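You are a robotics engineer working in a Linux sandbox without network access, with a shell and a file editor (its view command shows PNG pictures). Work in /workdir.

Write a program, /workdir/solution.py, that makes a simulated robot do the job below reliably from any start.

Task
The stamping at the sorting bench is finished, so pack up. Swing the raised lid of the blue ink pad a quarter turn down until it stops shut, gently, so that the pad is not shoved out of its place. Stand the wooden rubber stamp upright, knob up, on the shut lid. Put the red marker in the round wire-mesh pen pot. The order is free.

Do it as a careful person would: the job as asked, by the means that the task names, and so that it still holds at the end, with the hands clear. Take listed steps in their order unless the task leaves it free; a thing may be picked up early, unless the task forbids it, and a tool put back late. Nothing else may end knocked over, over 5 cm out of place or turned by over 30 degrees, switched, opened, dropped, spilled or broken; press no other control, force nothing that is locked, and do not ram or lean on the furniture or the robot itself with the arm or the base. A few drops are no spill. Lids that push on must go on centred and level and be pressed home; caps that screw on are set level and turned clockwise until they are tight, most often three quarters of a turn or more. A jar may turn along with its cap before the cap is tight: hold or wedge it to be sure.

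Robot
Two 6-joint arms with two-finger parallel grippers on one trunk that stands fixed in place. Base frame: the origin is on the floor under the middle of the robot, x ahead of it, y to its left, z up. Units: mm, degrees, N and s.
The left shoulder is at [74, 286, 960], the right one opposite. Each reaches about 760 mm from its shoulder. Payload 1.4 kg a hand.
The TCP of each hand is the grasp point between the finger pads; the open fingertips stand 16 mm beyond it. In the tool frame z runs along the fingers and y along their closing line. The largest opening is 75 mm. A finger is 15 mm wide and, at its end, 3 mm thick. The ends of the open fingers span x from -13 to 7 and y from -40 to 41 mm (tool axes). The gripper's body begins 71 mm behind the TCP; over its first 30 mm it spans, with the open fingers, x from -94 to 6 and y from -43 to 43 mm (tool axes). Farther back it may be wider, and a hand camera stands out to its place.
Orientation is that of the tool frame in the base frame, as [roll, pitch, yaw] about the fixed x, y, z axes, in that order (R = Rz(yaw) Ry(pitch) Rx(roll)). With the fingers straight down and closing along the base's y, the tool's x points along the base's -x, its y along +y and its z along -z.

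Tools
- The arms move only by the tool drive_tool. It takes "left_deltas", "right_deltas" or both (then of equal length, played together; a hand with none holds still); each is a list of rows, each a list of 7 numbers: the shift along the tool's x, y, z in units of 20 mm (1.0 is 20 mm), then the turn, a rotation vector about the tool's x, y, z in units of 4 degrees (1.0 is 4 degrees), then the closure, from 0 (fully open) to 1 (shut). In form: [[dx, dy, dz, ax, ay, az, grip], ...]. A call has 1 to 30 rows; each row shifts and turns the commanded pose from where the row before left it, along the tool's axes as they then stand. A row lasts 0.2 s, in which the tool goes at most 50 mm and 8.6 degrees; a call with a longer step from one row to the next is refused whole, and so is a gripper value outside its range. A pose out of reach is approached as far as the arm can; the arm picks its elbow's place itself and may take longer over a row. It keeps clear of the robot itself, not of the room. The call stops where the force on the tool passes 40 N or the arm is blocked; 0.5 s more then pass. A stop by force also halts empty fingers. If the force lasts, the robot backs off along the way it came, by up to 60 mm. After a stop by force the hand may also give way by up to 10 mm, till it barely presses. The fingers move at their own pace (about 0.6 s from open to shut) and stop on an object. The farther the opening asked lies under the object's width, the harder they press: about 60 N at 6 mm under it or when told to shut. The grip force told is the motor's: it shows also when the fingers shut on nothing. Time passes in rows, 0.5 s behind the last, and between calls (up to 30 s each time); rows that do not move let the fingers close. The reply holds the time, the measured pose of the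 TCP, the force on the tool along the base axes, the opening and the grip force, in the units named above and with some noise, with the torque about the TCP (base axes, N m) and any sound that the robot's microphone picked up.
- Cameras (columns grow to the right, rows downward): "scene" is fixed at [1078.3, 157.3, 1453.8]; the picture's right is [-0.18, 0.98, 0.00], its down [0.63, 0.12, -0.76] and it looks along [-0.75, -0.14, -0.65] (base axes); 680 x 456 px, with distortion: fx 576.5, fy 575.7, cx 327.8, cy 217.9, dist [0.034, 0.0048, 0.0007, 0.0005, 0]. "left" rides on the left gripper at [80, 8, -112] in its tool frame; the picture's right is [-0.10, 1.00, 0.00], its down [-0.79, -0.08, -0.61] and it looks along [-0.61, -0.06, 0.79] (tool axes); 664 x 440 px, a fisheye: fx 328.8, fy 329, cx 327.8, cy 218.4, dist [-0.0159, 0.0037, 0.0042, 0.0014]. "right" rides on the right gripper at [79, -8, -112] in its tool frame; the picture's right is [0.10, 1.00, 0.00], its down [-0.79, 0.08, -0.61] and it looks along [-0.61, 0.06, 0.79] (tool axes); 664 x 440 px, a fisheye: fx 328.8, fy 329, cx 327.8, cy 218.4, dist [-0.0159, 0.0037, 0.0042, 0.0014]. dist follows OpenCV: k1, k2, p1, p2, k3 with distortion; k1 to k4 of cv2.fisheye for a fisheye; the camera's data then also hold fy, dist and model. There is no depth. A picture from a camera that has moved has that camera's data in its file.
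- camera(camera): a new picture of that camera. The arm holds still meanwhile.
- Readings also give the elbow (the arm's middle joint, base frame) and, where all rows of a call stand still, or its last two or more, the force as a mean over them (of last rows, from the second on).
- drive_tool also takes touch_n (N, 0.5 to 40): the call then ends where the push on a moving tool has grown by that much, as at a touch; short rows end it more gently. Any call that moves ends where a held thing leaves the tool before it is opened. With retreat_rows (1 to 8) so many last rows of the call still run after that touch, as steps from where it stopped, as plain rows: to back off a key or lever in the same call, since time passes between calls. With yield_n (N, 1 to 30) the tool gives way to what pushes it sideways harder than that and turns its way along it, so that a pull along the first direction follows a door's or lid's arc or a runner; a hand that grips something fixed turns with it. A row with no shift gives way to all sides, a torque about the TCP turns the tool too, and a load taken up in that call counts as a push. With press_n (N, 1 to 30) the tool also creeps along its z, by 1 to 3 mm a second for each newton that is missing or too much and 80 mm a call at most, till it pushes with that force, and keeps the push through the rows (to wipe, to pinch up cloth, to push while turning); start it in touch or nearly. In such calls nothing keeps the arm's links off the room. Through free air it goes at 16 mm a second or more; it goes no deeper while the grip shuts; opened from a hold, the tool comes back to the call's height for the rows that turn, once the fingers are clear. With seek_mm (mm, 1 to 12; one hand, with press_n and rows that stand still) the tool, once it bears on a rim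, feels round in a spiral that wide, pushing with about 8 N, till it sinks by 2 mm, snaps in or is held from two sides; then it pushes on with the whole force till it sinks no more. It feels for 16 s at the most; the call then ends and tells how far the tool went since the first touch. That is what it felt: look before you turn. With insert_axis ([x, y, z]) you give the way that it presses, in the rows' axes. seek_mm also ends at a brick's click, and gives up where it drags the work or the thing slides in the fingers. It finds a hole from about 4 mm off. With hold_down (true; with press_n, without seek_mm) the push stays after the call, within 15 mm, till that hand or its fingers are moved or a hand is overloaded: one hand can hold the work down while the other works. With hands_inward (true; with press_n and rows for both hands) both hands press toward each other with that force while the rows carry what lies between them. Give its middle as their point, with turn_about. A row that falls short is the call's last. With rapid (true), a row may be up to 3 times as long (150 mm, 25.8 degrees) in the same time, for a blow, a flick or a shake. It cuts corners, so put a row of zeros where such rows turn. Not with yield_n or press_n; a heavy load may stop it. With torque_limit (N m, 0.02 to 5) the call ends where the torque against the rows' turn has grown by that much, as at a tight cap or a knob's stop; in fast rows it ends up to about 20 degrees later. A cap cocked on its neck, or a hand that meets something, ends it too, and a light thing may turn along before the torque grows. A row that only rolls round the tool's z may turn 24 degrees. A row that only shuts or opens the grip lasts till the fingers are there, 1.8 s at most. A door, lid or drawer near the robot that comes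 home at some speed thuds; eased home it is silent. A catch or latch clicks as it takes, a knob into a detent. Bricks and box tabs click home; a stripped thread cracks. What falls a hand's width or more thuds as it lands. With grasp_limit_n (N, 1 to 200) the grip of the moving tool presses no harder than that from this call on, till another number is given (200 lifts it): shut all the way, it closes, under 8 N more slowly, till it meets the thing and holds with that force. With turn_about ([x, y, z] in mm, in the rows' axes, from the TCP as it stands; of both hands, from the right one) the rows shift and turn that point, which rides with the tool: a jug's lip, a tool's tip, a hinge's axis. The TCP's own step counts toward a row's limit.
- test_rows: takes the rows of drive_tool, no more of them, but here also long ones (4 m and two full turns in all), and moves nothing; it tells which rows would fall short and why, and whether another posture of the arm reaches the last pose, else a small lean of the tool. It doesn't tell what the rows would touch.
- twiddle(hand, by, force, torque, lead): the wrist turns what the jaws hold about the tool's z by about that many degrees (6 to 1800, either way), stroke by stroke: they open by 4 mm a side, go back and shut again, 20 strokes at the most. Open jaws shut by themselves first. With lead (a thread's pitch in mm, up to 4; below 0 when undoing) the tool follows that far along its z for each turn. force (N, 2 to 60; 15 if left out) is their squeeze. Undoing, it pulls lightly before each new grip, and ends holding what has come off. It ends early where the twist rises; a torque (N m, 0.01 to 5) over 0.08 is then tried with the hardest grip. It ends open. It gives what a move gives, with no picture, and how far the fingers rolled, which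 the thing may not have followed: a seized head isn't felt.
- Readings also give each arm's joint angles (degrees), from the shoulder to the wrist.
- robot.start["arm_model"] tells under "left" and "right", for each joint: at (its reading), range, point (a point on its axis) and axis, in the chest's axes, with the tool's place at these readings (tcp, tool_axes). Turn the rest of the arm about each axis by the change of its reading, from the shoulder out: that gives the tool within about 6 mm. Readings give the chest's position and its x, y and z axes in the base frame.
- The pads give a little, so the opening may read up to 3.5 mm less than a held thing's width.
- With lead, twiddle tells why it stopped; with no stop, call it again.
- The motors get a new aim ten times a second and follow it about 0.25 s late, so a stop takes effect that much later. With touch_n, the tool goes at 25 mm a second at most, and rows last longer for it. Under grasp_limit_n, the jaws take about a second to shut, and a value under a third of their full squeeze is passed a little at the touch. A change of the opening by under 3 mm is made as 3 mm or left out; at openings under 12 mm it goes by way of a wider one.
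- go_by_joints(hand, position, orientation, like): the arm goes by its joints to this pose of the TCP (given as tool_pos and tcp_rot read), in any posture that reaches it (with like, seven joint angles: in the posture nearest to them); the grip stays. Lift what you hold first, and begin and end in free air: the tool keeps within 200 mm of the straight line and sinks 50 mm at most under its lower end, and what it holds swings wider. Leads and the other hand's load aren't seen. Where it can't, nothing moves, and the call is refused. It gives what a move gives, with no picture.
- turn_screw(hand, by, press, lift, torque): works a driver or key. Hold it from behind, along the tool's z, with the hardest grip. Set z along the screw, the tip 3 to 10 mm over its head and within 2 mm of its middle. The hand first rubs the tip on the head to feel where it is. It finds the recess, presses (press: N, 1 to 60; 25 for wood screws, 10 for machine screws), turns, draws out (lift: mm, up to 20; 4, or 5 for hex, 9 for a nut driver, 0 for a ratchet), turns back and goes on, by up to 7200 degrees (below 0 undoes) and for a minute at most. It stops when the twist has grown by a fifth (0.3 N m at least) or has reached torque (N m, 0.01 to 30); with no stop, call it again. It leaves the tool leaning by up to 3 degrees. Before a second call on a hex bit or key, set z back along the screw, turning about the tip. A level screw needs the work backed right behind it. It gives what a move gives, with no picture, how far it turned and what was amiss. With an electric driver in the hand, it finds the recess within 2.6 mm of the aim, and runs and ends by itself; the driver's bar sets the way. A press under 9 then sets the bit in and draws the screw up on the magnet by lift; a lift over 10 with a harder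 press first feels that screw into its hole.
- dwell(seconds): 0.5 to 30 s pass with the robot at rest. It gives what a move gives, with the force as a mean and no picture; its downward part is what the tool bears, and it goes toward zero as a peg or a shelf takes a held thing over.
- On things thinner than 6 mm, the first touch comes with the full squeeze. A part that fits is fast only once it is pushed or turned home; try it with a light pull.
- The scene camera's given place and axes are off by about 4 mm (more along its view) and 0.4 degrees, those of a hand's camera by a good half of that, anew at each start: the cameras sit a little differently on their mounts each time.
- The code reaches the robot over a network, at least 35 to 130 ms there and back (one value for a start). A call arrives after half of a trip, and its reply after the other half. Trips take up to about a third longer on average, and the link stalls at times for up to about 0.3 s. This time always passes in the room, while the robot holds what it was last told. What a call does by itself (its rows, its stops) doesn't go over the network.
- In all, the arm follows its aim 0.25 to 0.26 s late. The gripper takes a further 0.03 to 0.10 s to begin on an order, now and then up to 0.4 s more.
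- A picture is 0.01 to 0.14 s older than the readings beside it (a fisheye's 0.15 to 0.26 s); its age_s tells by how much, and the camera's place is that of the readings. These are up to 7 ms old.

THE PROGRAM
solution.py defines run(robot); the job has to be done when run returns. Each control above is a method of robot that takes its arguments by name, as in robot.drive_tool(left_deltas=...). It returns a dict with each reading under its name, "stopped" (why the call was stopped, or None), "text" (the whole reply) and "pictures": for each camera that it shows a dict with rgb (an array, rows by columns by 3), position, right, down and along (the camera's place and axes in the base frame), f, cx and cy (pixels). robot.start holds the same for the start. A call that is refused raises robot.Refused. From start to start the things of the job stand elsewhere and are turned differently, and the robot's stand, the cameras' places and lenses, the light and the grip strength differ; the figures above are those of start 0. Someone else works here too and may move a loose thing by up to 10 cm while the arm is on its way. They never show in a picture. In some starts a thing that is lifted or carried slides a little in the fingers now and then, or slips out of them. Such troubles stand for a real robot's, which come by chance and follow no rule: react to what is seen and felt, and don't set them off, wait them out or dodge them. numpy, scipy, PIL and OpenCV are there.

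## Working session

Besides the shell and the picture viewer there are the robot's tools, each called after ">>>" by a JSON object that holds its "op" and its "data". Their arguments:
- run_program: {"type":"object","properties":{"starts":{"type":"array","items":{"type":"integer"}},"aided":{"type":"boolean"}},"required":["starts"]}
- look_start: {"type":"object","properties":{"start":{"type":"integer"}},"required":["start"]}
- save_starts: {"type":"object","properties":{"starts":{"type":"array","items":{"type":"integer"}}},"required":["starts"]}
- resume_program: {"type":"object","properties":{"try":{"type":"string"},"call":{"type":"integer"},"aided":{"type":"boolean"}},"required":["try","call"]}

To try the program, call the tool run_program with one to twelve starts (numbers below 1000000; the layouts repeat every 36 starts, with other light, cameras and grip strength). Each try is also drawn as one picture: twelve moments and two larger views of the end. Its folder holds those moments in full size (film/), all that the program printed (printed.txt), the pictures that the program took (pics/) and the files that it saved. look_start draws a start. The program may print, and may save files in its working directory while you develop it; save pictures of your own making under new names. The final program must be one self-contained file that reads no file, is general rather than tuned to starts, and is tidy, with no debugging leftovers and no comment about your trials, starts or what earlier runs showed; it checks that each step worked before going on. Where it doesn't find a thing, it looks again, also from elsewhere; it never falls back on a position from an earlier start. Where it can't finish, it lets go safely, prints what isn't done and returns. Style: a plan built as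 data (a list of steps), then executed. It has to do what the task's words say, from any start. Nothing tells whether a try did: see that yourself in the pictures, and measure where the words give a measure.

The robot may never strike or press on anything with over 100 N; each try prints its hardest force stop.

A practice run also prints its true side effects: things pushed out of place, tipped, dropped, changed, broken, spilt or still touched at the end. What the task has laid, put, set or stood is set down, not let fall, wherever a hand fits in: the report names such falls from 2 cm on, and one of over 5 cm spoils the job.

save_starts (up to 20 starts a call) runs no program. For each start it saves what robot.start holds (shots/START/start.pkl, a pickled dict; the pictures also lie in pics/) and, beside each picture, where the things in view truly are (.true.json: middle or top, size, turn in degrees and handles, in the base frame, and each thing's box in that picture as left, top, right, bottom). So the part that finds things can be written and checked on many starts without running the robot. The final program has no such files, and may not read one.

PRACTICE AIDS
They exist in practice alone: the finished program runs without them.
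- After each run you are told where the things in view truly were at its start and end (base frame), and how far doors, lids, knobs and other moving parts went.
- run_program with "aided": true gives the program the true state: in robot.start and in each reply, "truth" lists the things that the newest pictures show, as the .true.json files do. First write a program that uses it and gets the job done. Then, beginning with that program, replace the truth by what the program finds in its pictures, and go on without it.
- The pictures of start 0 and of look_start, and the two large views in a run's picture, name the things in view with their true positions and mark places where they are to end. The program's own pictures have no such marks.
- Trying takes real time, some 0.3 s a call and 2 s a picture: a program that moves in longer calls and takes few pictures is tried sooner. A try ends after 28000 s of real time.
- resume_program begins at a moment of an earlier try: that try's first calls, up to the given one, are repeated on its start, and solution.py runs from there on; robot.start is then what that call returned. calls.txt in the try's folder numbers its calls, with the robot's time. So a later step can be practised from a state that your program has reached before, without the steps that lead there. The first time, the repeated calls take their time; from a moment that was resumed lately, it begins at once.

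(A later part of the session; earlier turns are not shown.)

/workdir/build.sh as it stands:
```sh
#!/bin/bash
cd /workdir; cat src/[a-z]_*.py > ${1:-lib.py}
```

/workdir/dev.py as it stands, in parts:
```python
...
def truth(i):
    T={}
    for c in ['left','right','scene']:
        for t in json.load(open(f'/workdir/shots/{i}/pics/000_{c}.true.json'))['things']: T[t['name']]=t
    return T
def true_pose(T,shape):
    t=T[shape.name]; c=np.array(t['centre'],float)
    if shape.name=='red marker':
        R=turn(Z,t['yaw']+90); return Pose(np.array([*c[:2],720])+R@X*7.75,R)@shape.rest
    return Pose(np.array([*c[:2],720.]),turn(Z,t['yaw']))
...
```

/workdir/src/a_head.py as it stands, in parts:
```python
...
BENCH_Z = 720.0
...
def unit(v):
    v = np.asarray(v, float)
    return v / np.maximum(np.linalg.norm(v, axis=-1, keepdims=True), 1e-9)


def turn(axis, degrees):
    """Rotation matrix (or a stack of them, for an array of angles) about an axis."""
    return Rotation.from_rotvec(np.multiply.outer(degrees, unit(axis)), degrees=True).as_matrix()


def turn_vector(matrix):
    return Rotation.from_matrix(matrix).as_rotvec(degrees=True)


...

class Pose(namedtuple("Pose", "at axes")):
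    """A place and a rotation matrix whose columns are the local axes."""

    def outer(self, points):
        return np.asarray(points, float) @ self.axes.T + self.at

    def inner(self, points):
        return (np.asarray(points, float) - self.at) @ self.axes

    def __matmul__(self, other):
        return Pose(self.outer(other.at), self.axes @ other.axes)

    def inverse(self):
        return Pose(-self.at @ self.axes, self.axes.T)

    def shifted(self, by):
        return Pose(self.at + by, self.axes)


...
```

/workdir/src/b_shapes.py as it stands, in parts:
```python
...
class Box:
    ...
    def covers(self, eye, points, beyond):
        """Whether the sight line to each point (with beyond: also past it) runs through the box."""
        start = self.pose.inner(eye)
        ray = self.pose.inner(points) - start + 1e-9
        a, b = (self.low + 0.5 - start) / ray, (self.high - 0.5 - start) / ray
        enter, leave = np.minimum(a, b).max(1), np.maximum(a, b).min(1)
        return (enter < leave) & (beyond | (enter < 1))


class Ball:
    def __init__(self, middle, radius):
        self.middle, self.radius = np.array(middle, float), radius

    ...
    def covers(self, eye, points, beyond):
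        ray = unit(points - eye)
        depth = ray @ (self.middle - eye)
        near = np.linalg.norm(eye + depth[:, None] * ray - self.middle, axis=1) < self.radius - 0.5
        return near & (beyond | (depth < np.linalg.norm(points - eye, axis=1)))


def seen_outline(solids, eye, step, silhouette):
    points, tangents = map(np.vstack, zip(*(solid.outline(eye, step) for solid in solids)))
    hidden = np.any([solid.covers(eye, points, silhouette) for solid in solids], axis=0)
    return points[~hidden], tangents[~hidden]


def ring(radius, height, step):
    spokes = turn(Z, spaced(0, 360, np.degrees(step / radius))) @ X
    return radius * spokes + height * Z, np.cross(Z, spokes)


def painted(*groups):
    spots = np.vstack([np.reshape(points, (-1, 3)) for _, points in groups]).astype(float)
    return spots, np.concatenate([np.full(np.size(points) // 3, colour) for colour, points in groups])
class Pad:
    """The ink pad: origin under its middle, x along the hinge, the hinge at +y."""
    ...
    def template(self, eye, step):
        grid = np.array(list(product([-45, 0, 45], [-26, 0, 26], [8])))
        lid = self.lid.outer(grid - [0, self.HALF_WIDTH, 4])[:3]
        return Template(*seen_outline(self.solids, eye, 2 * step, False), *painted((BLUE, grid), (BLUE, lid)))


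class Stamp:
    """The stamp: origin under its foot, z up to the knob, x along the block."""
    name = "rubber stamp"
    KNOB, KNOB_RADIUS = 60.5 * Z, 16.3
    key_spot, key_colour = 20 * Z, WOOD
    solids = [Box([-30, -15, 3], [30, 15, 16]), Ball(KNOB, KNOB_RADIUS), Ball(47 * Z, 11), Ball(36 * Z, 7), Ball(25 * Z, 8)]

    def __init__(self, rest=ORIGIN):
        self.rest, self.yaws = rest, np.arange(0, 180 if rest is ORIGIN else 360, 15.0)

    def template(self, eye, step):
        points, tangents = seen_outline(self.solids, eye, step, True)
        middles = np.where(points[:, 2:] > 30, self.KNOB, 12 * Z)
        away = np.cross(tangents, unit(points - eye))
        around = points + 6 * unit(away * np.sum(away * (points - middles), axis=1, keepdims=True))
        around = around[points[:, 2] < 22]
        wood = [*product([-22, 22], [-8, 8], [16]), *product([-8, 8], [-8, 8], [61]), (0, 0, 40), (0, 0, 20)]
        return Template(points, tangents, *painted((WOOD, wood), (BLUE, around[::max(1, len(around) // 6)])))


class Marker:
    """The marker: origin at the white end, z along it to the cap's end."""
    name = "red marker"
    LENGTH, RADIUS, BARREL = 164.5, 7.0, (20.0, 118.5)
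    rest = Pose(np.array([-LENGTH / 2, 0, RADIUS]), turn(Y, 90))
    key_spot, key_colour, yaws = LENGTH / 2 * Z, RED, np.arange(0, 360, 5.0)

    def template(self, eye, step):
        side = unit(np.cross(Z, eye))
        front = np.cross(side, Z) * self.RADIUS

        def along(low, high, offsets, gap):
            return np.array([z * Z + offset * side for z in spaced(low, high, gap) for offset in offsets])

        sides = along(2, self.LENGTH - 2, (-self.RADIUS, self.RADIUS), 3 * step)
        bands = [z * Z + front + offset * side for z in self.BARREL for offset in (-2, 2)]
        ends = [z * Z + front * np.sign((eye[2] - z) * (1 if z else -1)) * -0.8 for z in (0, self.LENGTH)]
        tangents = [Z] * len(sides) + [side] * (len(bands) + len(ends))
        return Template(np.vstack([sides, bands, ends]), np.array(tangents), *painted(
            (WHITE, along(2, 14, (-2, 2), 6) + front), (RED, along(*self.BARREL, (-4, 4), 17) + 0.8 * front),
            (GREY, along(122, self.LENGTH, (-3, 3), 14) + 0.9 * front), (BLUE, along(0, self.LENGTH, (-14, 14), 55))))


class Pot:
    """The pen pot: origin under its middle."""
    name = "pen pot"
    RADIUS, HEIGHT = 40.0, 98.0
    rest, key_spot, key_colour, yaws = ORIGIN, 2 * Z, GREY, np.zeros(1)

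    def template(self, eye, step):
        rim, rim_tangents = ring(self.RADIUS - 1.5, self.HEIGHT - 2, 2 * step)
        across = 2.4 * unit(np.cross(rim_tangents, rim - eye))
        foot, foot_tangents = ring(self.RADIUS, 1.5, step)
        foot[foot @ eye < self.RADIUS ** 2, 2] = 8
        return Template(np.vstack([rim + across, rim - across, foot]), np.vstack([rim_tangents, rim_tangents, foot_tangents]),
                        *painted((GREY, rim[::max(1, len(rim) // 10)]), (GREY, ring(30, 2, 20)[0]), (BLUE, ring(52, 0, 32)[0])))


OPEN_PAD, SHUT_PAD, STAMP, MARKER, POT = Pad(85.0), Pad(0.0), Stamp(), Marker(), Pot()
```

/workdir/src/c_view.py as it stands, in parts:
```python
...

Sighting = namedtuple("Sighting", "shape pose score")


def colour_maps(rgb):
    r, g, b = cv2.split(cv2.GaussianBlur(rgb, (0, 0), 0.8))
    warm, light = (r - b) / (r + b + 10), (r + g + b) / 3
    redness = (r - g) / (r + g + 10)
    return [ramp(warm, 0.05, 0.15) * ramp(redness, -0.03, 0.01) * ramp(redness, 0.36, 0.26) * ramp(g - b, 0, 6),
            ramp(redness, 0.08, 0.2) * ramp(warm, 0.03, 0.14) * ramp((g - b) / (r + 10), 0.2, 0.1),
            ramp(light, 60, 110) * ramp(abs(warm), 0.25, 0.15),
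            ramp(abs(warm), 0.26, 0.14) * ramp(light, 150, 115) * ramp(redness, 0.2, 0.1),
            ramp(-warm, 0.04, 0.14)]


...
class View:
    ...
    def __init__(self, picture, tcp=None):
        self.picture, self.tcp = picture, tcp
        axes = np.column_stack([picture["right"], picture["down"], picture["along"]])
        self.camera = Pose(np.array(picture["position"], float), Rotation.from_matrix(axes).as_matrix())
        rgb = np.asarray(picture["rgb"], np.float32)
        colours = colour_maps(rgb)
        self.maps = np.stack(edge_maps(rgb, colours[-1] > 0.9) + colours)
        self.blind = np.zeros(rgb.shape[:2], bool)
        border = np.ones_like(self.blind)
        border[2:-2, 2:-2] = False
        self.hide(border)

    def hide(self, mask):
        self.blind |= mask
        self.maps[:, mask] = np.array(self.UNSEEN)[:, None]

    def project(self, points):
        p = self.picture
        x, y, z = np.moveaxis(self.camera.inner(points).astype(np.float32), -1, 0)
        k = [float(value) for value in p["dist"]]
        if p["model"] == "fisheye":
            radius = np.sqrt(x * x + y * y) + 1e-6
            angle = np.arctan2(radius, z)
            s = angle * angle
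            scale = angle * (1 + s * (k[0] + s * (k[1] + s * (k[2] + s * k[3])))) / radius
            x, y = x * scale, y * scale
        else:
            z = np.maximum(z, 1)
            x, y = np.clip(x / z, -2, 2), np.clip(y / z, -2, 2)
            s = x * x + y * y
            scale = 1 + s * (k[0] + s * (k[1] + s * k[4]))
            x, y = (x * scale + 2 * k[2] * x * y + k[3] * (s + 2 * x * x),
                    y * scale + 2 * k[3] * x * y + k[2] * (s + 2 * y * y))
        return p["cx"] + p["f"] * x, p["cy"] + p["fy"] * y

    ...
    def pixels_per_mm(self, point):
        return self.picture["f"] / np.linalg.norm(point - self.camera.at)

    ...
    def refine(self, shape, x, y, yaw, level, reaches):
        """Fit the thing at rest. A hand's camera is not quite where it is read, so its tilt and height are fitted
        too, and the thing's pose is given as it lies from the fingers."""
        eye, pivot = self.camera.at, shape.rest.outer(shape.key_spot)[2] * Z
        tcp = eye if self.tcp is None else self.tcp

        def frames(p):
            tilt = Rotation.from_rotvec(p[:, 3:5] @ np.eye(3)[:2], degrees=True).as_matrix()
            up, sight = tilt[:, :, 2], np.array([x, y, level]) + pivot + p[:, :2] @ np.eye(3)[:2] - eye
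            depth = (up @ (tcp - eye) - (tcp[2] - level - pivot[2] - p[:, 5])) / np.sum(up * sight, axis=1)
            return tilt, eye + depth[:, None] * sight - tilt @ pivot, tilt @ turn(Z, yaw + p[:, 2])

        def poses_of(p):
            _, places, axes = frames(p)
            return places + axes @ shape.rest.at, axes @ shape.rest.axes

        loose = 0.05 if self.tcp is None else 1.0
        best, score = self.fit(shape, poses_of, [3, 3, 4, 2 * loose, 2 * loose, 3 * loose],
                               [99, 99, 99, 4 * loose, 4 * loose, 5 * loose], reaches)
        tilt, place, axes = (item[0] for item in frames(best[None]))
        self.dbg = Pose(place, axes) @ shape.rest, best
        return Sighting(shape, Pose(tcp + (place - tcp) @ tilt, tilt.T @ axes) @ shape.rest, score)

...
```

View /workdir/v/h.png

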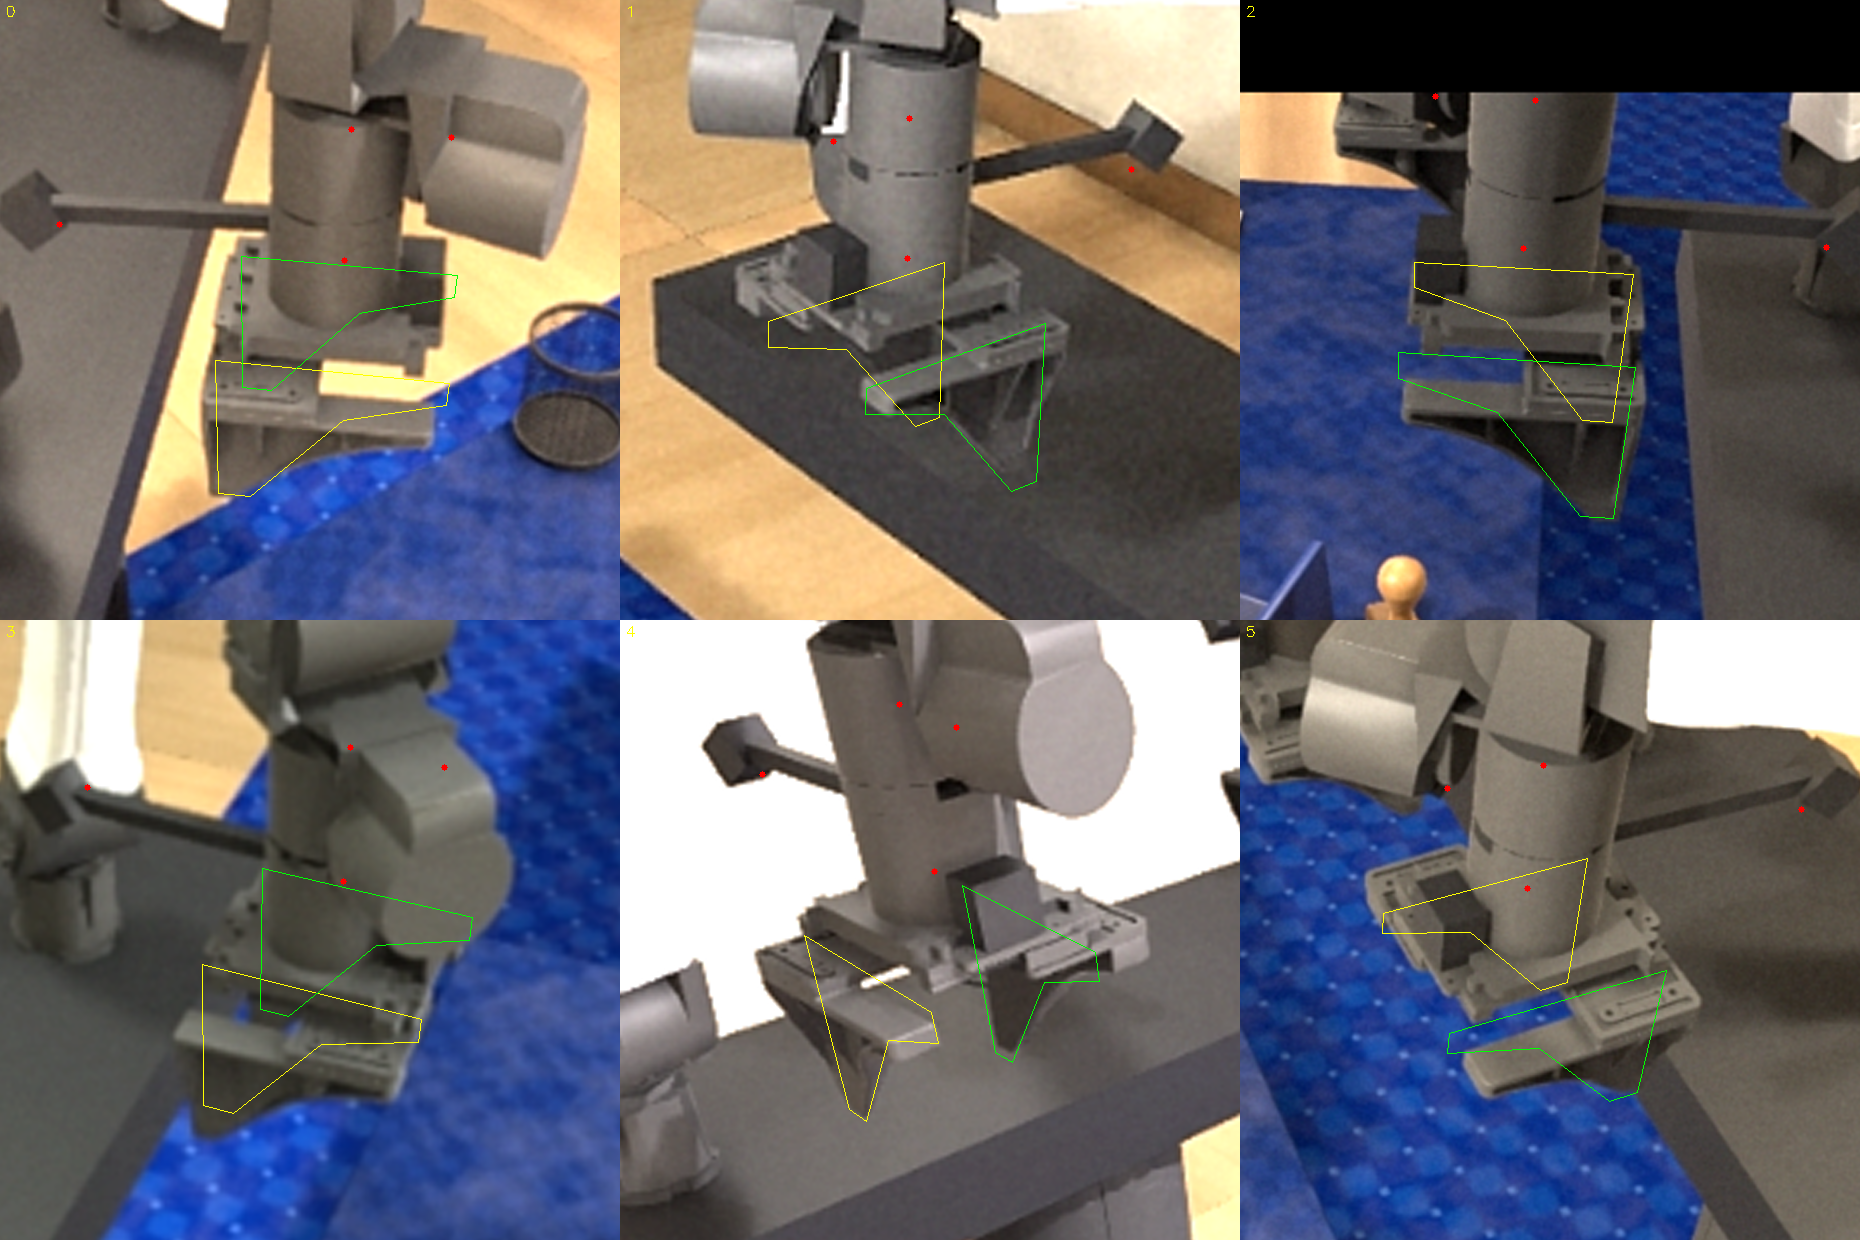

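```bash
cd /workdir; python3 - <<'E'
s=open('src/a_head.py').read()
a=s.index('class Pose(')
s=s[:a]+'''class Pose:
    """A place and a rotation matrix whose columns are the local axes; or arrays of both."""

    def __init__(self, at, axes=np.eye(3)):
        at, axes = np.asarray(at, float), np.asarray(axes, float)
        shape = np.broadcast_shapes(at.shape[:-1], axes.shape[:-2])
        self.at, self.axes = np.broadcast_to(at, (*shape, 3)), np.broadcast_to(axes, (*shape, 3, 3))

    @staticmethod
    def stack(poses):
        return Pose(np.stack([pose.at for pose in poses]), np.stack([pose.axes for pose in poses]))

    def __getitem__(self, index):
        return Pose(self.at[index], self.axes[index])

    def __matmul__(self, other):
        return Pose((self.axes @ other.at[..., None])[..., 0] + self.at, self.axes @ other.axes)

    def outer(self, points):
        """Local points (one, or a list) in the outer frame."""
        points = np.asarray(points, float)
        return points @ np.swapaxes(self.axes, -1, -2) + (self.at if points.ndim == 1 else self.at[..., None, :])

    def inner(self, points):
        """Outer points in the frame of a single pose."""
        return (np.asarray(points, float) - self.at) @ self.axes

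    def inverse(self):
        return Pose(-(self.at[..., None, :] @ self.axes)[..., 0, :], np.swapaxes(self.axes, -1, -2))

    def shifted(self, by):
        return Pose(self.at + by, self.axes)

    def backed(self, distance):
        return self.shifted(-distance * self.axes[..., 2])

    def toward(self, other, shares):
        """Poses so many shares of the straight way to another."""
        turns = Rotation.from_rotvec(np.outer(shares, turn_vector(other.axes @ self.axes.T)), degrees=True)
        return Pose(self.at + np.outer(shares, other.at - self.at), turns.as_matrix() @ self.axes)


ORIGIN = Pose(np.zeros(3))
'''
open('src/a_head.py','w').write(s)

s=open('src/b_shapes.py').read()
s=s.replace('''        return (enter < leave) & (beyond | (enter < 1))
''','''        return (enter < leave) & (beyond | (enter < 1))

    def distance(self, points):
        local = self.pose.inner(points)
        return np.linalg.norm(local - np.clip(local, self.low, self.high), axis=-1)
''')
s=s.replace('''        return near & (beyond | (depth < np.linalg.norm(points - eye, axis=1)))
''','''        return near & (beyond | (depth < np.linalg.norm(points - eye, axis=1)))

    def distance(self, points):
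        return np.linalg.norm(points - self.middle, axis=-1) - self.radius


class Post:
    """An upright cylinder."""

    def __init__(self, foot, radius, height):
        self.foot, self.radius, self.height = np.array(foot, float), radius, height

    def distance(self, points):
        x, y, z = np.moveaxis(points - self.foot, -1, 0)
        return np.hypot(np.maximum(np.hypot(x, y) - self.radius, 0), z - np.clip(z, 0, self.height))
''')
s=s.replace('''Ball(36 * Z, 7), Ball(25 * Z, 8)]
''','''Ball(36 * Z, 7), Ball(25 * Z, 8)]
    balls = np.array([[0, 0, 60.5, 17], [0, 0, 36, 12], *product([-22, 0, 22], [-7, 7], [10], [10])], float)
''')
s=s.replace('''RED, np.arange(0, 360, 5.0)
''','''RED, np.arange(0, 360, 5.0)
    solids = [Post((0, 0, 0), RADIUS + 1, LENGTH)]
    balls = np.array([[0, 0, z, 8] for z in np.linspace(7, LENGTH - 7, 9)])
''')
s=s.replace('''GREY, np.zeros(1)
''','''GREY, np.zeros(1)
    solids = [Post((0, 0, 0), RADIUS + 1, HEIGHT)]
''')
open('src/b_shapes.py','w').write(s)

s=open('src/c_view.py').read()
s=s.replace('Sighting = namedtuple("Sighting", "shape pose score")','''# Where a thing was seen and how well; tilt is the turn from a hand's pose as read to its true one.
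Sighting = namedtuple("Sighting", "shape pose score tilt")''')
s=s.replace('''    def project(self, points):
        p = self.picture''','''    def hide_hulls(self, hulls):
        mask = np.zeros(self.blind.shape, np.uint8)
        for points in hulls:
            cv2.fillConvexPoly(mask, cv2.convexHull(np.column_stack(self.project(points)).astype(np.int32)), 1)
        self.hide(cv2.dilate(mask, np.ones((7, 7))) > 0)

    def hide_balls(self, balls):
        mask = np.zeros(self.blind.shape, np.uint8)
        for ball, u, v in zip(balls, *self.project(balls[:, :3])):
            if self.camera.inner(ball[:3])[2] > ball[3]:
                cv2.circle(mask, (int(u), int(v)), int(ball[3] * self.pixels_per_mm(ball[:3])), 1, -1)
        self.hide(mask > 0)

    def project(self, points):
        p = self.picture''')
s=s.replace('''        border[2:-2, 2:-2] = False
''','''        border[2:-2, 2:-2] = False
        if picture["model"] == "fisheye":
            v, u = np.indices(border.shape)
            border |= np.hypot(u - picture["cx"], v - picture["cy"]) > 1.04 * picture["f"]
''')
s=s.replace("@ shape.rest, score)","@ shape.rest, score, tilt.T)")
open('src/c_view.py','w').write(s)
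E
cd src; cat > d_arm.py <<'E'


# ---------------------------------------------------------------- the arms

OPEN = 75.0
FINGERTIP = np.array([[7, 0, 16], [-8, 0, 16]], float)
# Balls (x, y, z, radius) in the tool frame. A finger's y counts from its inner face; its first few are its tip.
FINGER_BALLS = np.array([[2, 2, 11, 5], [-4, 2, 10, 5], [-3, 3, 0, 9], [-8, 4, -15, 14], [-7, 8, -34, 15], [-28, 6, -36, 13],
                         [-8, 11, -57, 17], [-36, 10, -56, 15], [-60, 9, -58, 14], [-83, 9, -60, 13]], float)
TIP_BALLS = 4
HAND_BALLS = np.array([*product([-18, -44, -70], [-24, 24], [-86], [24]), [-44, 0, -120, 32], [-44, 0, -166, 34],
                       [10, 0, -123, 10], [35, 0, -123, 10], [60, 0, -123, 12], [89, 0, -123, 24]], float)
FINGER_HULL = np.array([[8, 0, 17], [8, 4, 17], [-10, 0, 16], [8, 22, -55], [8, 24, -65], [8, 0, -65], [-60, 0, -65]], float)
PALM_HULL = np.array(list(product([8, -94], [-62, 0, 62], [-68, -101])), float)
TRUNK = [Box([-70, -430, 803], [168, 430, 872]), Post((0, 0, 0), 75, 810), Post((0, 0, 860), 40, 700),
         Post((60, 300, 860), 48, 130), Post((60, -300, 860), 48, 130)]


class Setback(Exception):
    """A step didn't go as planned; it may be tried again."""


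def hand_axes(heading, pitch, roll=0.0):
    """Fingers down, leaning by pitch toward the heading; with no roll they close along a level line."""
    return turn(Z, heading) @ turn(Y, -np.asarray(pitch, float)) @ np.diag([-1.0, 1, -1]) @ turn(Z, roll)


def both_fingers(points, opening):
    mirrored = [points.copy(), points.copy()]
    for copy, side in zip(mirrored, (1, -1)):
        copy[:, 1] = side * (copy[:, 1] + opening / 2)
    return mirrored


def carried(poses, balls):
    middles = poses.outer(balls[:, :3])
    return np.concatenate([middles, np.broadcast_to(balls[:, 3:], (*middles.shape[:-1], 1))], axis=-1)


class Linkage:
    """An arm's kinematics: a yaw, three parallel pitch joints, then the wrist's yaw and roll."""
    JOINTS = [0, 1, 3, 4, 5, 6]
    SQUARE = np.array([0, 0, 90, 0, 90, 0.0])

    def __init__(self, start, side):
        model = start["arm_model"][side]
        chest = Pose(start["chest position"], np.transpose(start["chest axes"]))
        self.zero, self.range = np.array(model["at"])[self.JOINTS], np.array(model["range"])[self.JOINTS]
        self.points = chest.outer(np.array(model["point"])[self.JOINTS])
        self.axes = np.array(model["axis"])[self.JOINTS] @ chest.axes.T
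        self.tool = chest @ Pose(model["tcp"], Rotation.from_matrix(np.transpose(model["tool_axes"])).as_matrix())
        self.tool, self.points, self.axes = self.forward(self.SQUARE)
        self.zero = self.SQUARE
        self.wrist = np.array([*self.points[4, :2], self.points[5, 2]])

    def forward(self, angles):
        """The tool's pose, and each joint's point and axis."""
        moved, points, axes = ORIGIN, [], []
        for point, axis, angle in zip(self.points, self.axes, np.moveaxis(angles - self.zero, -1, 0)):
            rotation = turn(axis, angle)
            moved = moved @ Pose(point - rotation @ point, rotation)
            points.append(moved.outer(point))
            axes.append(moved.axes @ axis)
        return moved @ self.tool, np.stack(points, -2), np.stack(axes, -2)

    def inverse(self, poses):
        """Joint angles for tool poses, and by how many degrees they stay inside their ranges."""
        moved = poses @ self.tool.inverse()
        x, y, z = np.moveaxis(moved.outer(self.wrist) - self.points[0], -1, 0)
        yaw = np.degrees(np.arctan2(y, x))
        m = turn(Z, -yaw) @ moved.axes
        pitch = np.arctan2(-m[..., 2, 0], m[..., 0, 0])
        swing, roll = np.arcsin(np.clip(m[..., 1, 0], -1, 1)), np.arctan2(-m[..., 1, 2], m[..., 1, 1])
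        shoulder, upper, fore, hand = np.diff([*self.points[:4], self.wrist], axis=0) @ [1, 0, 1j]
        span = np.hypot(x, y) + 1j * z - shoulder - hand * np.exp(-1j * pitch)
        cosine = (abs(span) ** 2 + abs(upper) ** 2 - abs(fore) ** 2) / (2 * abs(span) * abs(upper))
        elbow = abs(upper) * span / abs(span) * np.exp(1j * np.arccos(np.clip(cosine, -1, 1)))
        first, second = np.angle(upper / elbow), np.angle(fore / (span - elbow))
        turns = np.degrees(np.stack([np.radians(yaw), first, second - first, pitch - second, swing, roll], -1))
        angles = self.zero + turns * np.sign(np.sum(self.axes * [Z, Y, Y, Y, Z, X], axis=1))
        slack = np.minimum(angles - self.range[:, 0], self.range[:, 1] - angles).min(-1)
        return angles, np.where(abs(cosine) < 1, slack, -90)

    def balls(self, angles, opening):
        """Balls that hold the hand (fingertips first, camera last) and balls that hold the arm behind it."""
        tool, points, axes = self.forward(angles)
        fingers = np.stack(both_fingers(FINGER_BALLS, opening), axis=1).reshape(-1, 4)
        motor = points[..., 4, :] + 25 * axes[..., 4, :] * np.sign(self.axes[4, 2])
        links = [points[..., i, :] * (1 - share) + points[..., i + 1, :] * share for i in (1, 2) for share in (0.2, 0.4, 0.6, 0.8, 1)]
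        middles = np.stack([*links, motor], -2)
        return carried(tool, np.vstack([fingers, HAND_BALLS])), np.insert(middles, 3, 42.0, axis=-1)


class Arm:
    """One arm: where it is read to be, where it is told to be, and what it holds."""

    def __init__(self, robot, side):
        self.robot, self.side, self.linkage = robot, side, Linkage(robot.start, side)
        self.base = self.linkage.points[0]
        self.skew, self.opening, self.load = np.eye(3), OPEN, None
        self.read(robot.start)
        self.aim = self.reading
        self.camera = self.reading.inverse() @ camera_pose(robot.start["pictures"][side])

    def read(self, reply):
        axes = Rotation.from_euler("xyz", reply[f"{self.side}_tcp_rot"], degrees=True).as_matrix()
        self.reading = Pose(reply[f"{self.side}_tool_pos"], axes)
        self.angles = np.array(reply[f"{self.side}_joint angles"])[Linkage.JOINTS]
        self.width = reply[f"{self.side}_gripper_width"]

    @property
    def pose(self):
        """The reading, set right by the tilt that the hand's camera last showed."""
        return Pose(self.reading.at, self.reading.axes @ self.skew)

    def drive(self, aims, openings=None):
        """One row for each aim."""
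        openings = np.broadcast_to(self.opening if openings is None else openings, len(aims.at))
        for first in range(0, len(openings), 30):
            rows = []
            for i in range(first, min(first + 30, len(openings))):
                step = self.aim.inverse() @ aims[i]
                rows.append(np.hstack([step.at / 20, turn_vector(step.axes) / 4, 1 - openings[i] / OPEN]).tolist())
                self.aim, self.opening = aims[i], float(openings[i])
            reply = self.robot.drive_tool(**{f"{self.side}_deltas": rows})
            self.read(reply)
            if reply["stopped"] or np.linalg.norm(self.reading.at - self.aim.at) > 45:
                self.aim = self.reading
                raise Setback(f"the {self.side} arm stopped short ({reply['stopped']})")

    def follow(self, path, speed, opening=None):
        """Take the aim along a fine path, at most speed mm a row, easing in and out."""
        steps = path[:-1].inverse() @ path[1:]
        sizes = np.maximum(np.linalg.norm(steps.at, axis=1) / speed, np.linalg.norm(turn_vector(steps.axes), axis=1) / 5)
        clock = np.concatenate([[0], np.cumsum(sizes + 1e-6)])
        count = int(np.ceil(1.3 * clock[-1]))
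        time = np.arange(1, count + 1) / count
        marks = np.interp(clock[-1] * (time - 0.3 * np.sin(2 * np.pi * time) / (2 * np.pi)), clock, np.arange(len(clock)))
        before = np.minimum(marks.astype(int), len(sizes) - 1)
        aims = Pose.stack([path[i].toward(path[i + 1], [mark - i])[0] for i, mark in zip(before, marks)])
        self.drive(aims, opening)

    def aim_for(self, poses):
        """The aims that bring the hand to poses near by, given how it trails its aim now."""
        return Pose(poses.at + self.aim.at - self.pose.at, poses.axes @ self.pose.axes.T @ self.aim.axes)

    def line(self, target, speed=15, opening=None):
        self.follow(Pose.stack([self.aim, self.aim_for(target)]), speed, opening)

    def settle(self, target, within=2.0):
        """Go to a pose near by, and make up for the joints' friction until the reading is there."""
        for _ in range(6):
            self.line(target)
            if np.linalg.norm(self.pose.at - target.at) < within:
                break

    def lower(self, touch, beyond):
        """Go down to where the hand or its load should touch, and on, until the hand stops following its aim."""
        self.settle(touch.shifted(18 * Z), 3)
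        self.line(touch.shifted(9 * Z), 8)
        lag = 0.0
        while self.pose.at[2] > touch.at[2] - beyond:
            height = self.pose.at[2]
            aside = np.clip(0.5 * (touch.at - self.pose.at), -1.5, 1.5) * [1, 1, 0] * (height > touch.at[2] + 4)
            self.line(self.pose.shifted(aside - 3 * Z), 8)
            sunk = height - self.pose.at[2]
            lag = 0.0 if sunk > 2 else lag + 3 - sunk
            if lag > (4 if self.pose.at[2] < touch.at[2] + 4 else 11):
                return True
        return False

    def grip(self, opening, rows=1):
        """Move the fingers over so many rows, and give them time to get there."""
        self.drive(Pose.stack([self.aim] * (rows + 1)), [*np.linspace(self.opening, opening, rows + 1)[1:], opening])
E
python3 - <<'E'
s=open('c_view.py').read()
s=s.replace('''        axes = np.column_stack([picture["right"], picture["down"], picture["along"]])
        self.camera = Pose(np.array(picture["position"], float), Rotation.from_matrix(axes).as_matrix())
''','''        self.camera = camera_pose(picture)
''')
s=s.replace('''def colour_maps(''','''def camera_pose(picture):
    axes = np.column_stack([picture["right"], picture["down"], picture["along"]])
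    return Pose(picture["position"], Rotation.from_matrix(axes).as_matrix())


def colour_maps(''')
open('c_view.py','w').write(s)
E
cat > e_plan.py <<'E'


# ---------------------------------------------------------------- planning

BENCH = "bench"
Load = namedtuple("Load", "shape pose")


def grid(*values):
    return [column.ravel() for column in np.meshgrid(*(np.asarray(v, float) for v in values), indexing="ij")]


def tip_depth(axes):
    """How far the fingertips reach below the TCP."""
    return -(axes[..., 2, :] @ FINGERTIP.T).min(-1)


class Planner:
    """Rates an arm's poses by how near they come to its joints' ends and to the things around."""

    def __init__(self, arm, things):
        self.arm, self.things = arm, things

    def clearance(self, balls, but=()):
        points = balls[..., :3]
        gaps = [solid.distance(points) for solid in TRUNK]
        if BENCH not in but:
            gaps.append(points[..., 2] - BENCH_Z)
        for name, thing in self.things.items():
            if name not in but:
                gaps += [solid.distance(thing.pose.inner(points)) for solid in thing.shape.solids]
        return (np.min(gaps, axis=0) - balls[..., 3]).min(-1)

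    def strain(self, poses, opening, touching=(), load=None):
        """A cost for each pose, infinite where it can't be had. Only fingertips and load may near what is named."""
        angles, slack = self.arm.linkage.inverse(poses)
        cost, able = np.full(slack.shape, np.inf), slack > 1.5
        if not able.any():
            return cost
        hand, links = self.arm.linkage.balls(angles[able], opening)
        held = (load.shape.name,) if load else ()
        gaps = [self.clearance(hand[:, :2 * TIP_BALLS], (*touching, *held)), self.clearance(hand[:, 2 * TIP_BALLS:], held),
                self.clearance(links[:, 4:], held),
                np.linalg.norm(links[..., :3] - hand[:, -1:, :3], axis=-1).min(-1) - links[0, 0, 3] - hand[0, -1, 3]]
        if load:
            gaps.append(self.clearance(carried(poses[able], carried(load.pose, load.shape.balls)), (*touching, *held)))
        gaps = np.array(gaps)
        cramped = np.square(np.maximum(28 - gaps, 0) / 12).sum(0) + np.where(gaps.min(0) > 1, 0, np.inf)
        cost[able] = cramped + np.square(np.maximum(16 - slack[able], 0) / 7)
        return cost

    def route(self, start, end, opening, load):
        """A fine path between two poses: straight or by the joints, as low as is safe."""
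        linkage, shares = self.arm.linkage, np.linspace(0, 1, 25)
        options = []
        for lift, by_joints in product((0, 25, 50, 80, 120, 170), (False, True)):
            level = min(start.at[2], end.at[2]) + lift
            a, b = (pose.shifted(max(level - pose.at[2], 0) * Z) for pose in (start, end))
            ends = linkage.inverse(Pose.stack([a, b]))[0]
            across = linkage.forward(ends[0] + np.outer(shares, ends[1] - ends[0]))[0] if by_joints else a.toward(b, shares)
            legs = [start.toward(a, shares[:-1:4]), across, b.toward(end, shares[4::4])]
            path = Pose(np.vstack([leg.at for leg in legs]), np.vstack([leg.axes for leg in legs]))
            costs = self.strain(path, opening, (), load)
            away = np.minimum(*(np.linalg.norm(path.at - pose.at, axis=1) + np.linalg.norm(turn_vector(path.axes @ pose.axes.T), axis=1)
                                for pose in (start, end)))
            smooth = abs(np.diff(linkage.inverse(path)[0], axis=0)).max() < 25
            if smooth:
                options.append((np.max(costs[away > 12], initial=0) + lift / 60 + 0.2 * by_joints, path))
        cost, path = min(options, key=lambda option: option[0], default=(np.inf, None))
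        if np.isinf(cost):
            raise Setback(f"the {self.arm.side} arm has no free way")
        return path

    def vantage(self, near, sighting, opening, load):
        """A pose with the axes of the one given and close to it, from which the hand's camera sees the thing well."""
        x, y, z = grid(np.arange(-140, 141, 20), np.arange(-140, 141, 20), np.arange(0, 121, 20))
        poses = near.shifted(np.column_stack([x, y, z]))
        points = sighting.pose.outer(sighting.shape.template(sighting.pose.inner(near.backed(200).at), 12).points)
        rays = poses.inverse().outer(points) - self.arm.camera.at
        lengths = np.linalg.norm(rays, axis=-1)
        rays /= lengths[..., None]
        across, down, along = np.moveaxis(rays @ self.arm.camera.axes, -1, 0)
        seen = (along > 0.62) & (abs(down) < 0.5)
        screens = np.vstack([*both_fingers(FINGER_BALLS, opening), HAND_BALLS[:8]])
        if load:
            screens = np.vstack([screens, carried(load.pose, load.shape.balls)])
        offsets = screens[:, :3] - self.arm.camera.at
        seen &= np.all(rays @ unit(offsets).T < np.cos(np.arcsin(screens[:, 3] / np.linalg.norm(offsets, axis=1))), axis=-1)
        cost = 8 * (1 - seen.mean(1)) + (np.hypot(x, y) + z) / 100 + np.maximum(185 - lengths.mean(1), 0) / 25
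        cost += np.linalg.norm(poses.at - self.arm.pose.at, axis=1) / 500
        best = np.argsort(cost)[:300]
        cost = cost[best] + self.strain(poses[best], opening, (), load)
        return poses[best[cost.argmin()]] if np.isfinite(cost.min()) else near


# Each kind of handling gives its choices as arrays of poses with a cost of their own.

PUSH_RADIUS = 52.0
Carry = namedtuple("Carry", "grasps goals entry rise pick_opening free_opening")


def push_path(pad, axes, angles):
    """Tool poses that take the shut fingertips round the hinge, for each choice of axes and each angle over the pad."""
    angles = np.radians(angles)[:, None]
    tips = pad.outer([0, Pad.HALF_WIDTH, Pad.TOP] + PUSH_RADIUS * (np.sin(angles) * Z - np.cos(angles) * Y))
    at = tips - (axes @ [0, 0, 16.0] * [1, 1, 0] - np.multiply.outer(tip_depth(axes), Z))[..., None, :]
    return Pose(at, axes[..., None, :, :])


def push_start(lid_angle):
    return min(lid_angle + 42, 165)


def plan_push(planner, pad):
    """The cost and the tool's axes of the best way for this arm to swing the lid shut."""
    x, y, _ = pad.pose.at - planner.arm.base
    swing, pitch, roll = grid(range(-60, 61, 20), range(0, 51, 10), range(-90, 91, 30))
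    axes = hand_axes(np.degrees(np.arctan2(y, x)) + swing, pitch, roll)
    path = push_path(pad.pose, axes, np.linspace(push_start(pad.shape.lid_angle), 0, 6))
    lying = Planner(planner.arm, {**planner.things, Pad.name: pad._replace(shape=SHUT_PAD)})
    cost = lying.strain(path, 0, (Pad.name, BENCH)).max(1) + planner.strain(path[:, 0], 0, (Pad.name,))
    cost += planner.strain(path[:, 0].shifted(50 * Z), 0)
    flanks = np.array([[7, 0, -20], [-34, 0, -20], [0, 12, -20], [0, -12, -20]]) - 16 * Z
    flanks = flanks @ np.swapaxes(axes, 1, 2)
    overhang = np.max(flanks @ -pad.pose.axes[:, 1] / np.maximum(flanks[..., 2], 1), axis=1)
    cost += 1.5 * np.square(np.maximum(overhang, 0)) + np.square(pitch / 45) + np.square(swing / 120) + np.square(roll / 120)
    return cost.min(), axes[cost.argmin()]


def stamp_grasps(stamp):
    """Round the knob, a little deep; no deeper than the bench lets the fingertips go."""
    heading, pitch = grid(range(0, 360, 15), range(0, 51, 10))
    axes = hand_axes(heading, pitch)
    at = stamp.outer(Stamp.KNOB) + 4 * axes[:, :, 2] + 7 * axes[:, :, 0]
    at[:, 2] = np.maximum(at[:, 2], stamp.outer(Stamp.KNOB)[2] - Stamp.KNOB_RADIUS + 1 + tip_depth(axes))
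    return Pose(at, axes), np.square(pitch / 45) + 20 * np.square(axes[:, :, 1] @ stamp.axes[:, 2])


def marker_grasps(marker):
    """Across the barrel near either end, with the fingertips on the bench."""
    along, pitch, flip = grid([24, 34, 44, 112], np.arange(-40, 41, 5), [0, 180])
    x, y, _ = marker.axes[:, 2]
    axes = hand_axes(np.degrees(np.arctan2(y, x)) + flip, pitch)
    at = marker.outer(np.outer(along, Z)) - 11 * axes[:, :, 2]
    at[:, 2] = marker.outer(np.outer(along, Z))[:, 2] - Marker.RADIUS + tip_depth(axes)
    return Pose(at, axes), np.square(pitch / 45) + np.minimum(abs(along - 34) / 30, 1)


def on_lid(pad):
    """The stamp upright in the middle of the lid, best with its block along the pad."""
    yaw = np.arange(0, 360, 15.0)
    goals = pad @ Pose(Pad.TOP * Z, turn(Z, yaw))
    return goals, goals.shifted(22 * Z), 1.2 * np.square(np.sin(np.radians(yaw)))


def in_pot(pot):
    """The marker on the pot's floor, either end down and near upright; it enters by the middle of the rim."""
    lean, bearing, spin, flip = grid([0, 9, 18], range(0, 360, 45), range(0, 360, 15), [0, 1])
    lean, bearing, spin, flip = (column[(lean > 0) | (bearing == 0)] for column in (lean, bearing, spin, flip))
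    axes = turn(Z, bearing) @ turn(Y, lean) @ turn(Z, spin)
    ends = Pose(np.outer(flip, Z) * Marker.LENGTH, turn(X, 180 * flip))
    feet = pot.at + 4 * Z - axes[:, :, 2] * [1, 1, 0] * Pot.HEIGHT / 2
    return Pose(feet, axes) @ ends, Pose(pot.at + (Pot.HEIGHT + 24) * Z, axes) @ ends, np.square(lean / 14)


def set_down_cost(planner, load_poses, shape, goals, entries, target, opening):
    """For each pose of a load in the hand (rows) and each goal (columns)."""
    cost = np.zeros((len(load_poses.at), len(goals.at)))
    without = Planner(planner.arm, {name: thing for name, thing in planner.things.items() if name != shape.name})
    for row, held in enumerate(load_poses[i] for i in range(len(cost))):
        load, hand = Load(shape, held), goals @ held.inverse()
        cost[row] = without.strain(entries @ held.inverse(), opening, (target,), load)
        able = np.isfinite(cost[row])
        cost[row, able] += without.strain(hand[able], opening, (target, BENCH), load)
        cost[row, able] += without.strain(hand[able].backed(45), opening) / 2
    return cost


def pick_cost(planner, grasps, name, opening):
    lifted = grasps.shifted(45 * Z)
    return planner.strain(grasps, opening, (name, BENCH)) + planner.strain(lifted, opening, (name,))
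E
cd ..; ./build.sh; cat > t_plan.py <<'E'
from dev import *
class FakeRobot:
    def __init__(s,i): s.start=pickle.load(open(f'shots/{i}/start.pkl','rb'))
def world(i,jit=None):
    T=truth(i); return {s.name:Sighting(s,true_pose(T,s),1,np.eye(3)) for s in [OPEN_PAD,STAMP,MARKER,POT]}
def desc(a,p):
    q,sl=a.linkage.inverse(p); return f"{q.round().astype(int).tolist()} tilt {np.degrees(np.arccos(-p.axes[2,2])):.0f}"
if __name__=='__main__':
  for i in eval(sys.argv[1]):
    r=FakeRobot(i); W=world(i); s=f'{i}: '; t0=time.time()
    A=[Arm(r,h) for h in ('left','right')]
    if i==0:
        for a in A: print(a.linkage.inverse(a.reading),a.angles, a.camera.at)
    s+='push '+' '.join(f'{plan_push(Planner(a,W),W[Pad.name])[0]:.1f}' for a in A)
    W[Pad.name]=W[Pad.name]._replace(shape=SHUT_PAD)
    for sh,gr,go,tg,op in [(MARKER,marker_grasps,in_pot,Pot.name,45),(STAMP,stamp_grasps,on_lid,Pad.name,65)]:
        s+=' | '+sh.name[-6:]; best=None
        for a in A:
            P=Planner(a,W); G,c=gr(W[sh.name].pose); c=c+pick_cost(P,G,sh.name,op); k=np.argsort(c)[:30]; k=k[np.isfinite(c[k])]
            if not len(k): s+=' nopick'; continue
            goals,ent,gc=go(W[tg].pose); H=G[k].inverse()@W[sh.name].pose
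            C=set_down_cost(P,H,sh,goals,ent,tg,40)+gc+c[k,None]; g,f=np.unravel_index(C.argmin(),C.shape)
            s+=f' {C.min():.1f}({c[k[g]]:.1f})'
            if best is None or C.min()<best[0]: best=(C.min(),desc(a,G[k[g]])+' > '+(desc(a,goals[f]@H[g].inverse())+f' gc{gc[f]:.1f}' if sh is MARKER else ''))
        s+=' '+(best[1] if best else '')
    print(s,f'{time.time()-t0:.1f}s',flush=True)
E
export OMP_NUM_THREADS=1 OPENBLAS_NUM_THREADS=1; python3 t_plan.py "range(36)" | tr -d ,
```

```text
(array([44.53334752 18.29836102 76.43633867 85.12876033 90.28836345
       44.32550652]) array(2.87123967)) [44.5 18.3 76.4 85.2 90.3 44.3] [  79.44846493    8.41462013 -111.1029954 ]
(array([11.53781005  7.28182305 90.2520777  82.39971381 89.68650846
       11.54388725]) array(5.60028619)) [11.6  7.4 90.1 82.5 89.7 11.6] [  78.6         -7.4124152 -112.2403497]Traceback (most recent call last):
  File "/workdir/t_plan.py", line 14, in <module>
    s+='push '+' '.join(f'{plan_push(Planner(a,W),W[Pad.name])[0]:.1f}' for a in A)
               ~~~~~~~~^^^^^^^^^^^^^^^^^^^^^^^^^^^^^^^^^^^^^^^^^^^^^^^^^^^^^^^^^^^^
  File "/workdir/t_plan.py", line 14, in <genexpr>
    s+='push '+' '.join(f'{plan_push(Planner(a,W),W[Pad.name])[0]:.1f}' for a in A)
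                           ~~~~~~~~~^^^^^^^^^^^^^^^^^^^^^^^^^^
  File "/workdir/lib.py", line 768, in plan_push
    cost = lying.strain(path, 0, (Pad.name, BENCH)).max(1) + planner.strain(path[:, 0], 0, (Pad.name,))
           ~~~~~~~~~~~~^^^^^^^^^^^^^^^^^^^^^^^^^^^^
  File "/workdir/lib.py", line 683, in strain
    angles, slack = self.arm.linkage.inverse(poses)
                    ~~~~~~~~~~~~~~~~~~~~~~~~^^^^^^^
  File "/workdir/lib.py", line 544, in inverse
    m = turn(Z, -yaw) @ moved.axes
        ~~~~^^^^^^^^^
  File "/workdir/lib.py", line 26, in turn
    return Rotation.from_rotvec(np.multiply.outer(degrees, unit(axis)), degrees=True).as_matrix()
           ~~~~~~~~~~~~~~~~~~~~^^^^^^^^^^^^^^^^^^^^^^^^^^^^^^^^^^^^^^^^^^^^^^^^^^^^^^
  File "scipy/spatial/transform/_rotation.pyx", line 1280, in scipy.spatial.transform._rotation.Rotation.from_rotvec
ValueError: Expected `rot_vec` to have shape (3,) or (N, 3), got (294, 6, 3)
```

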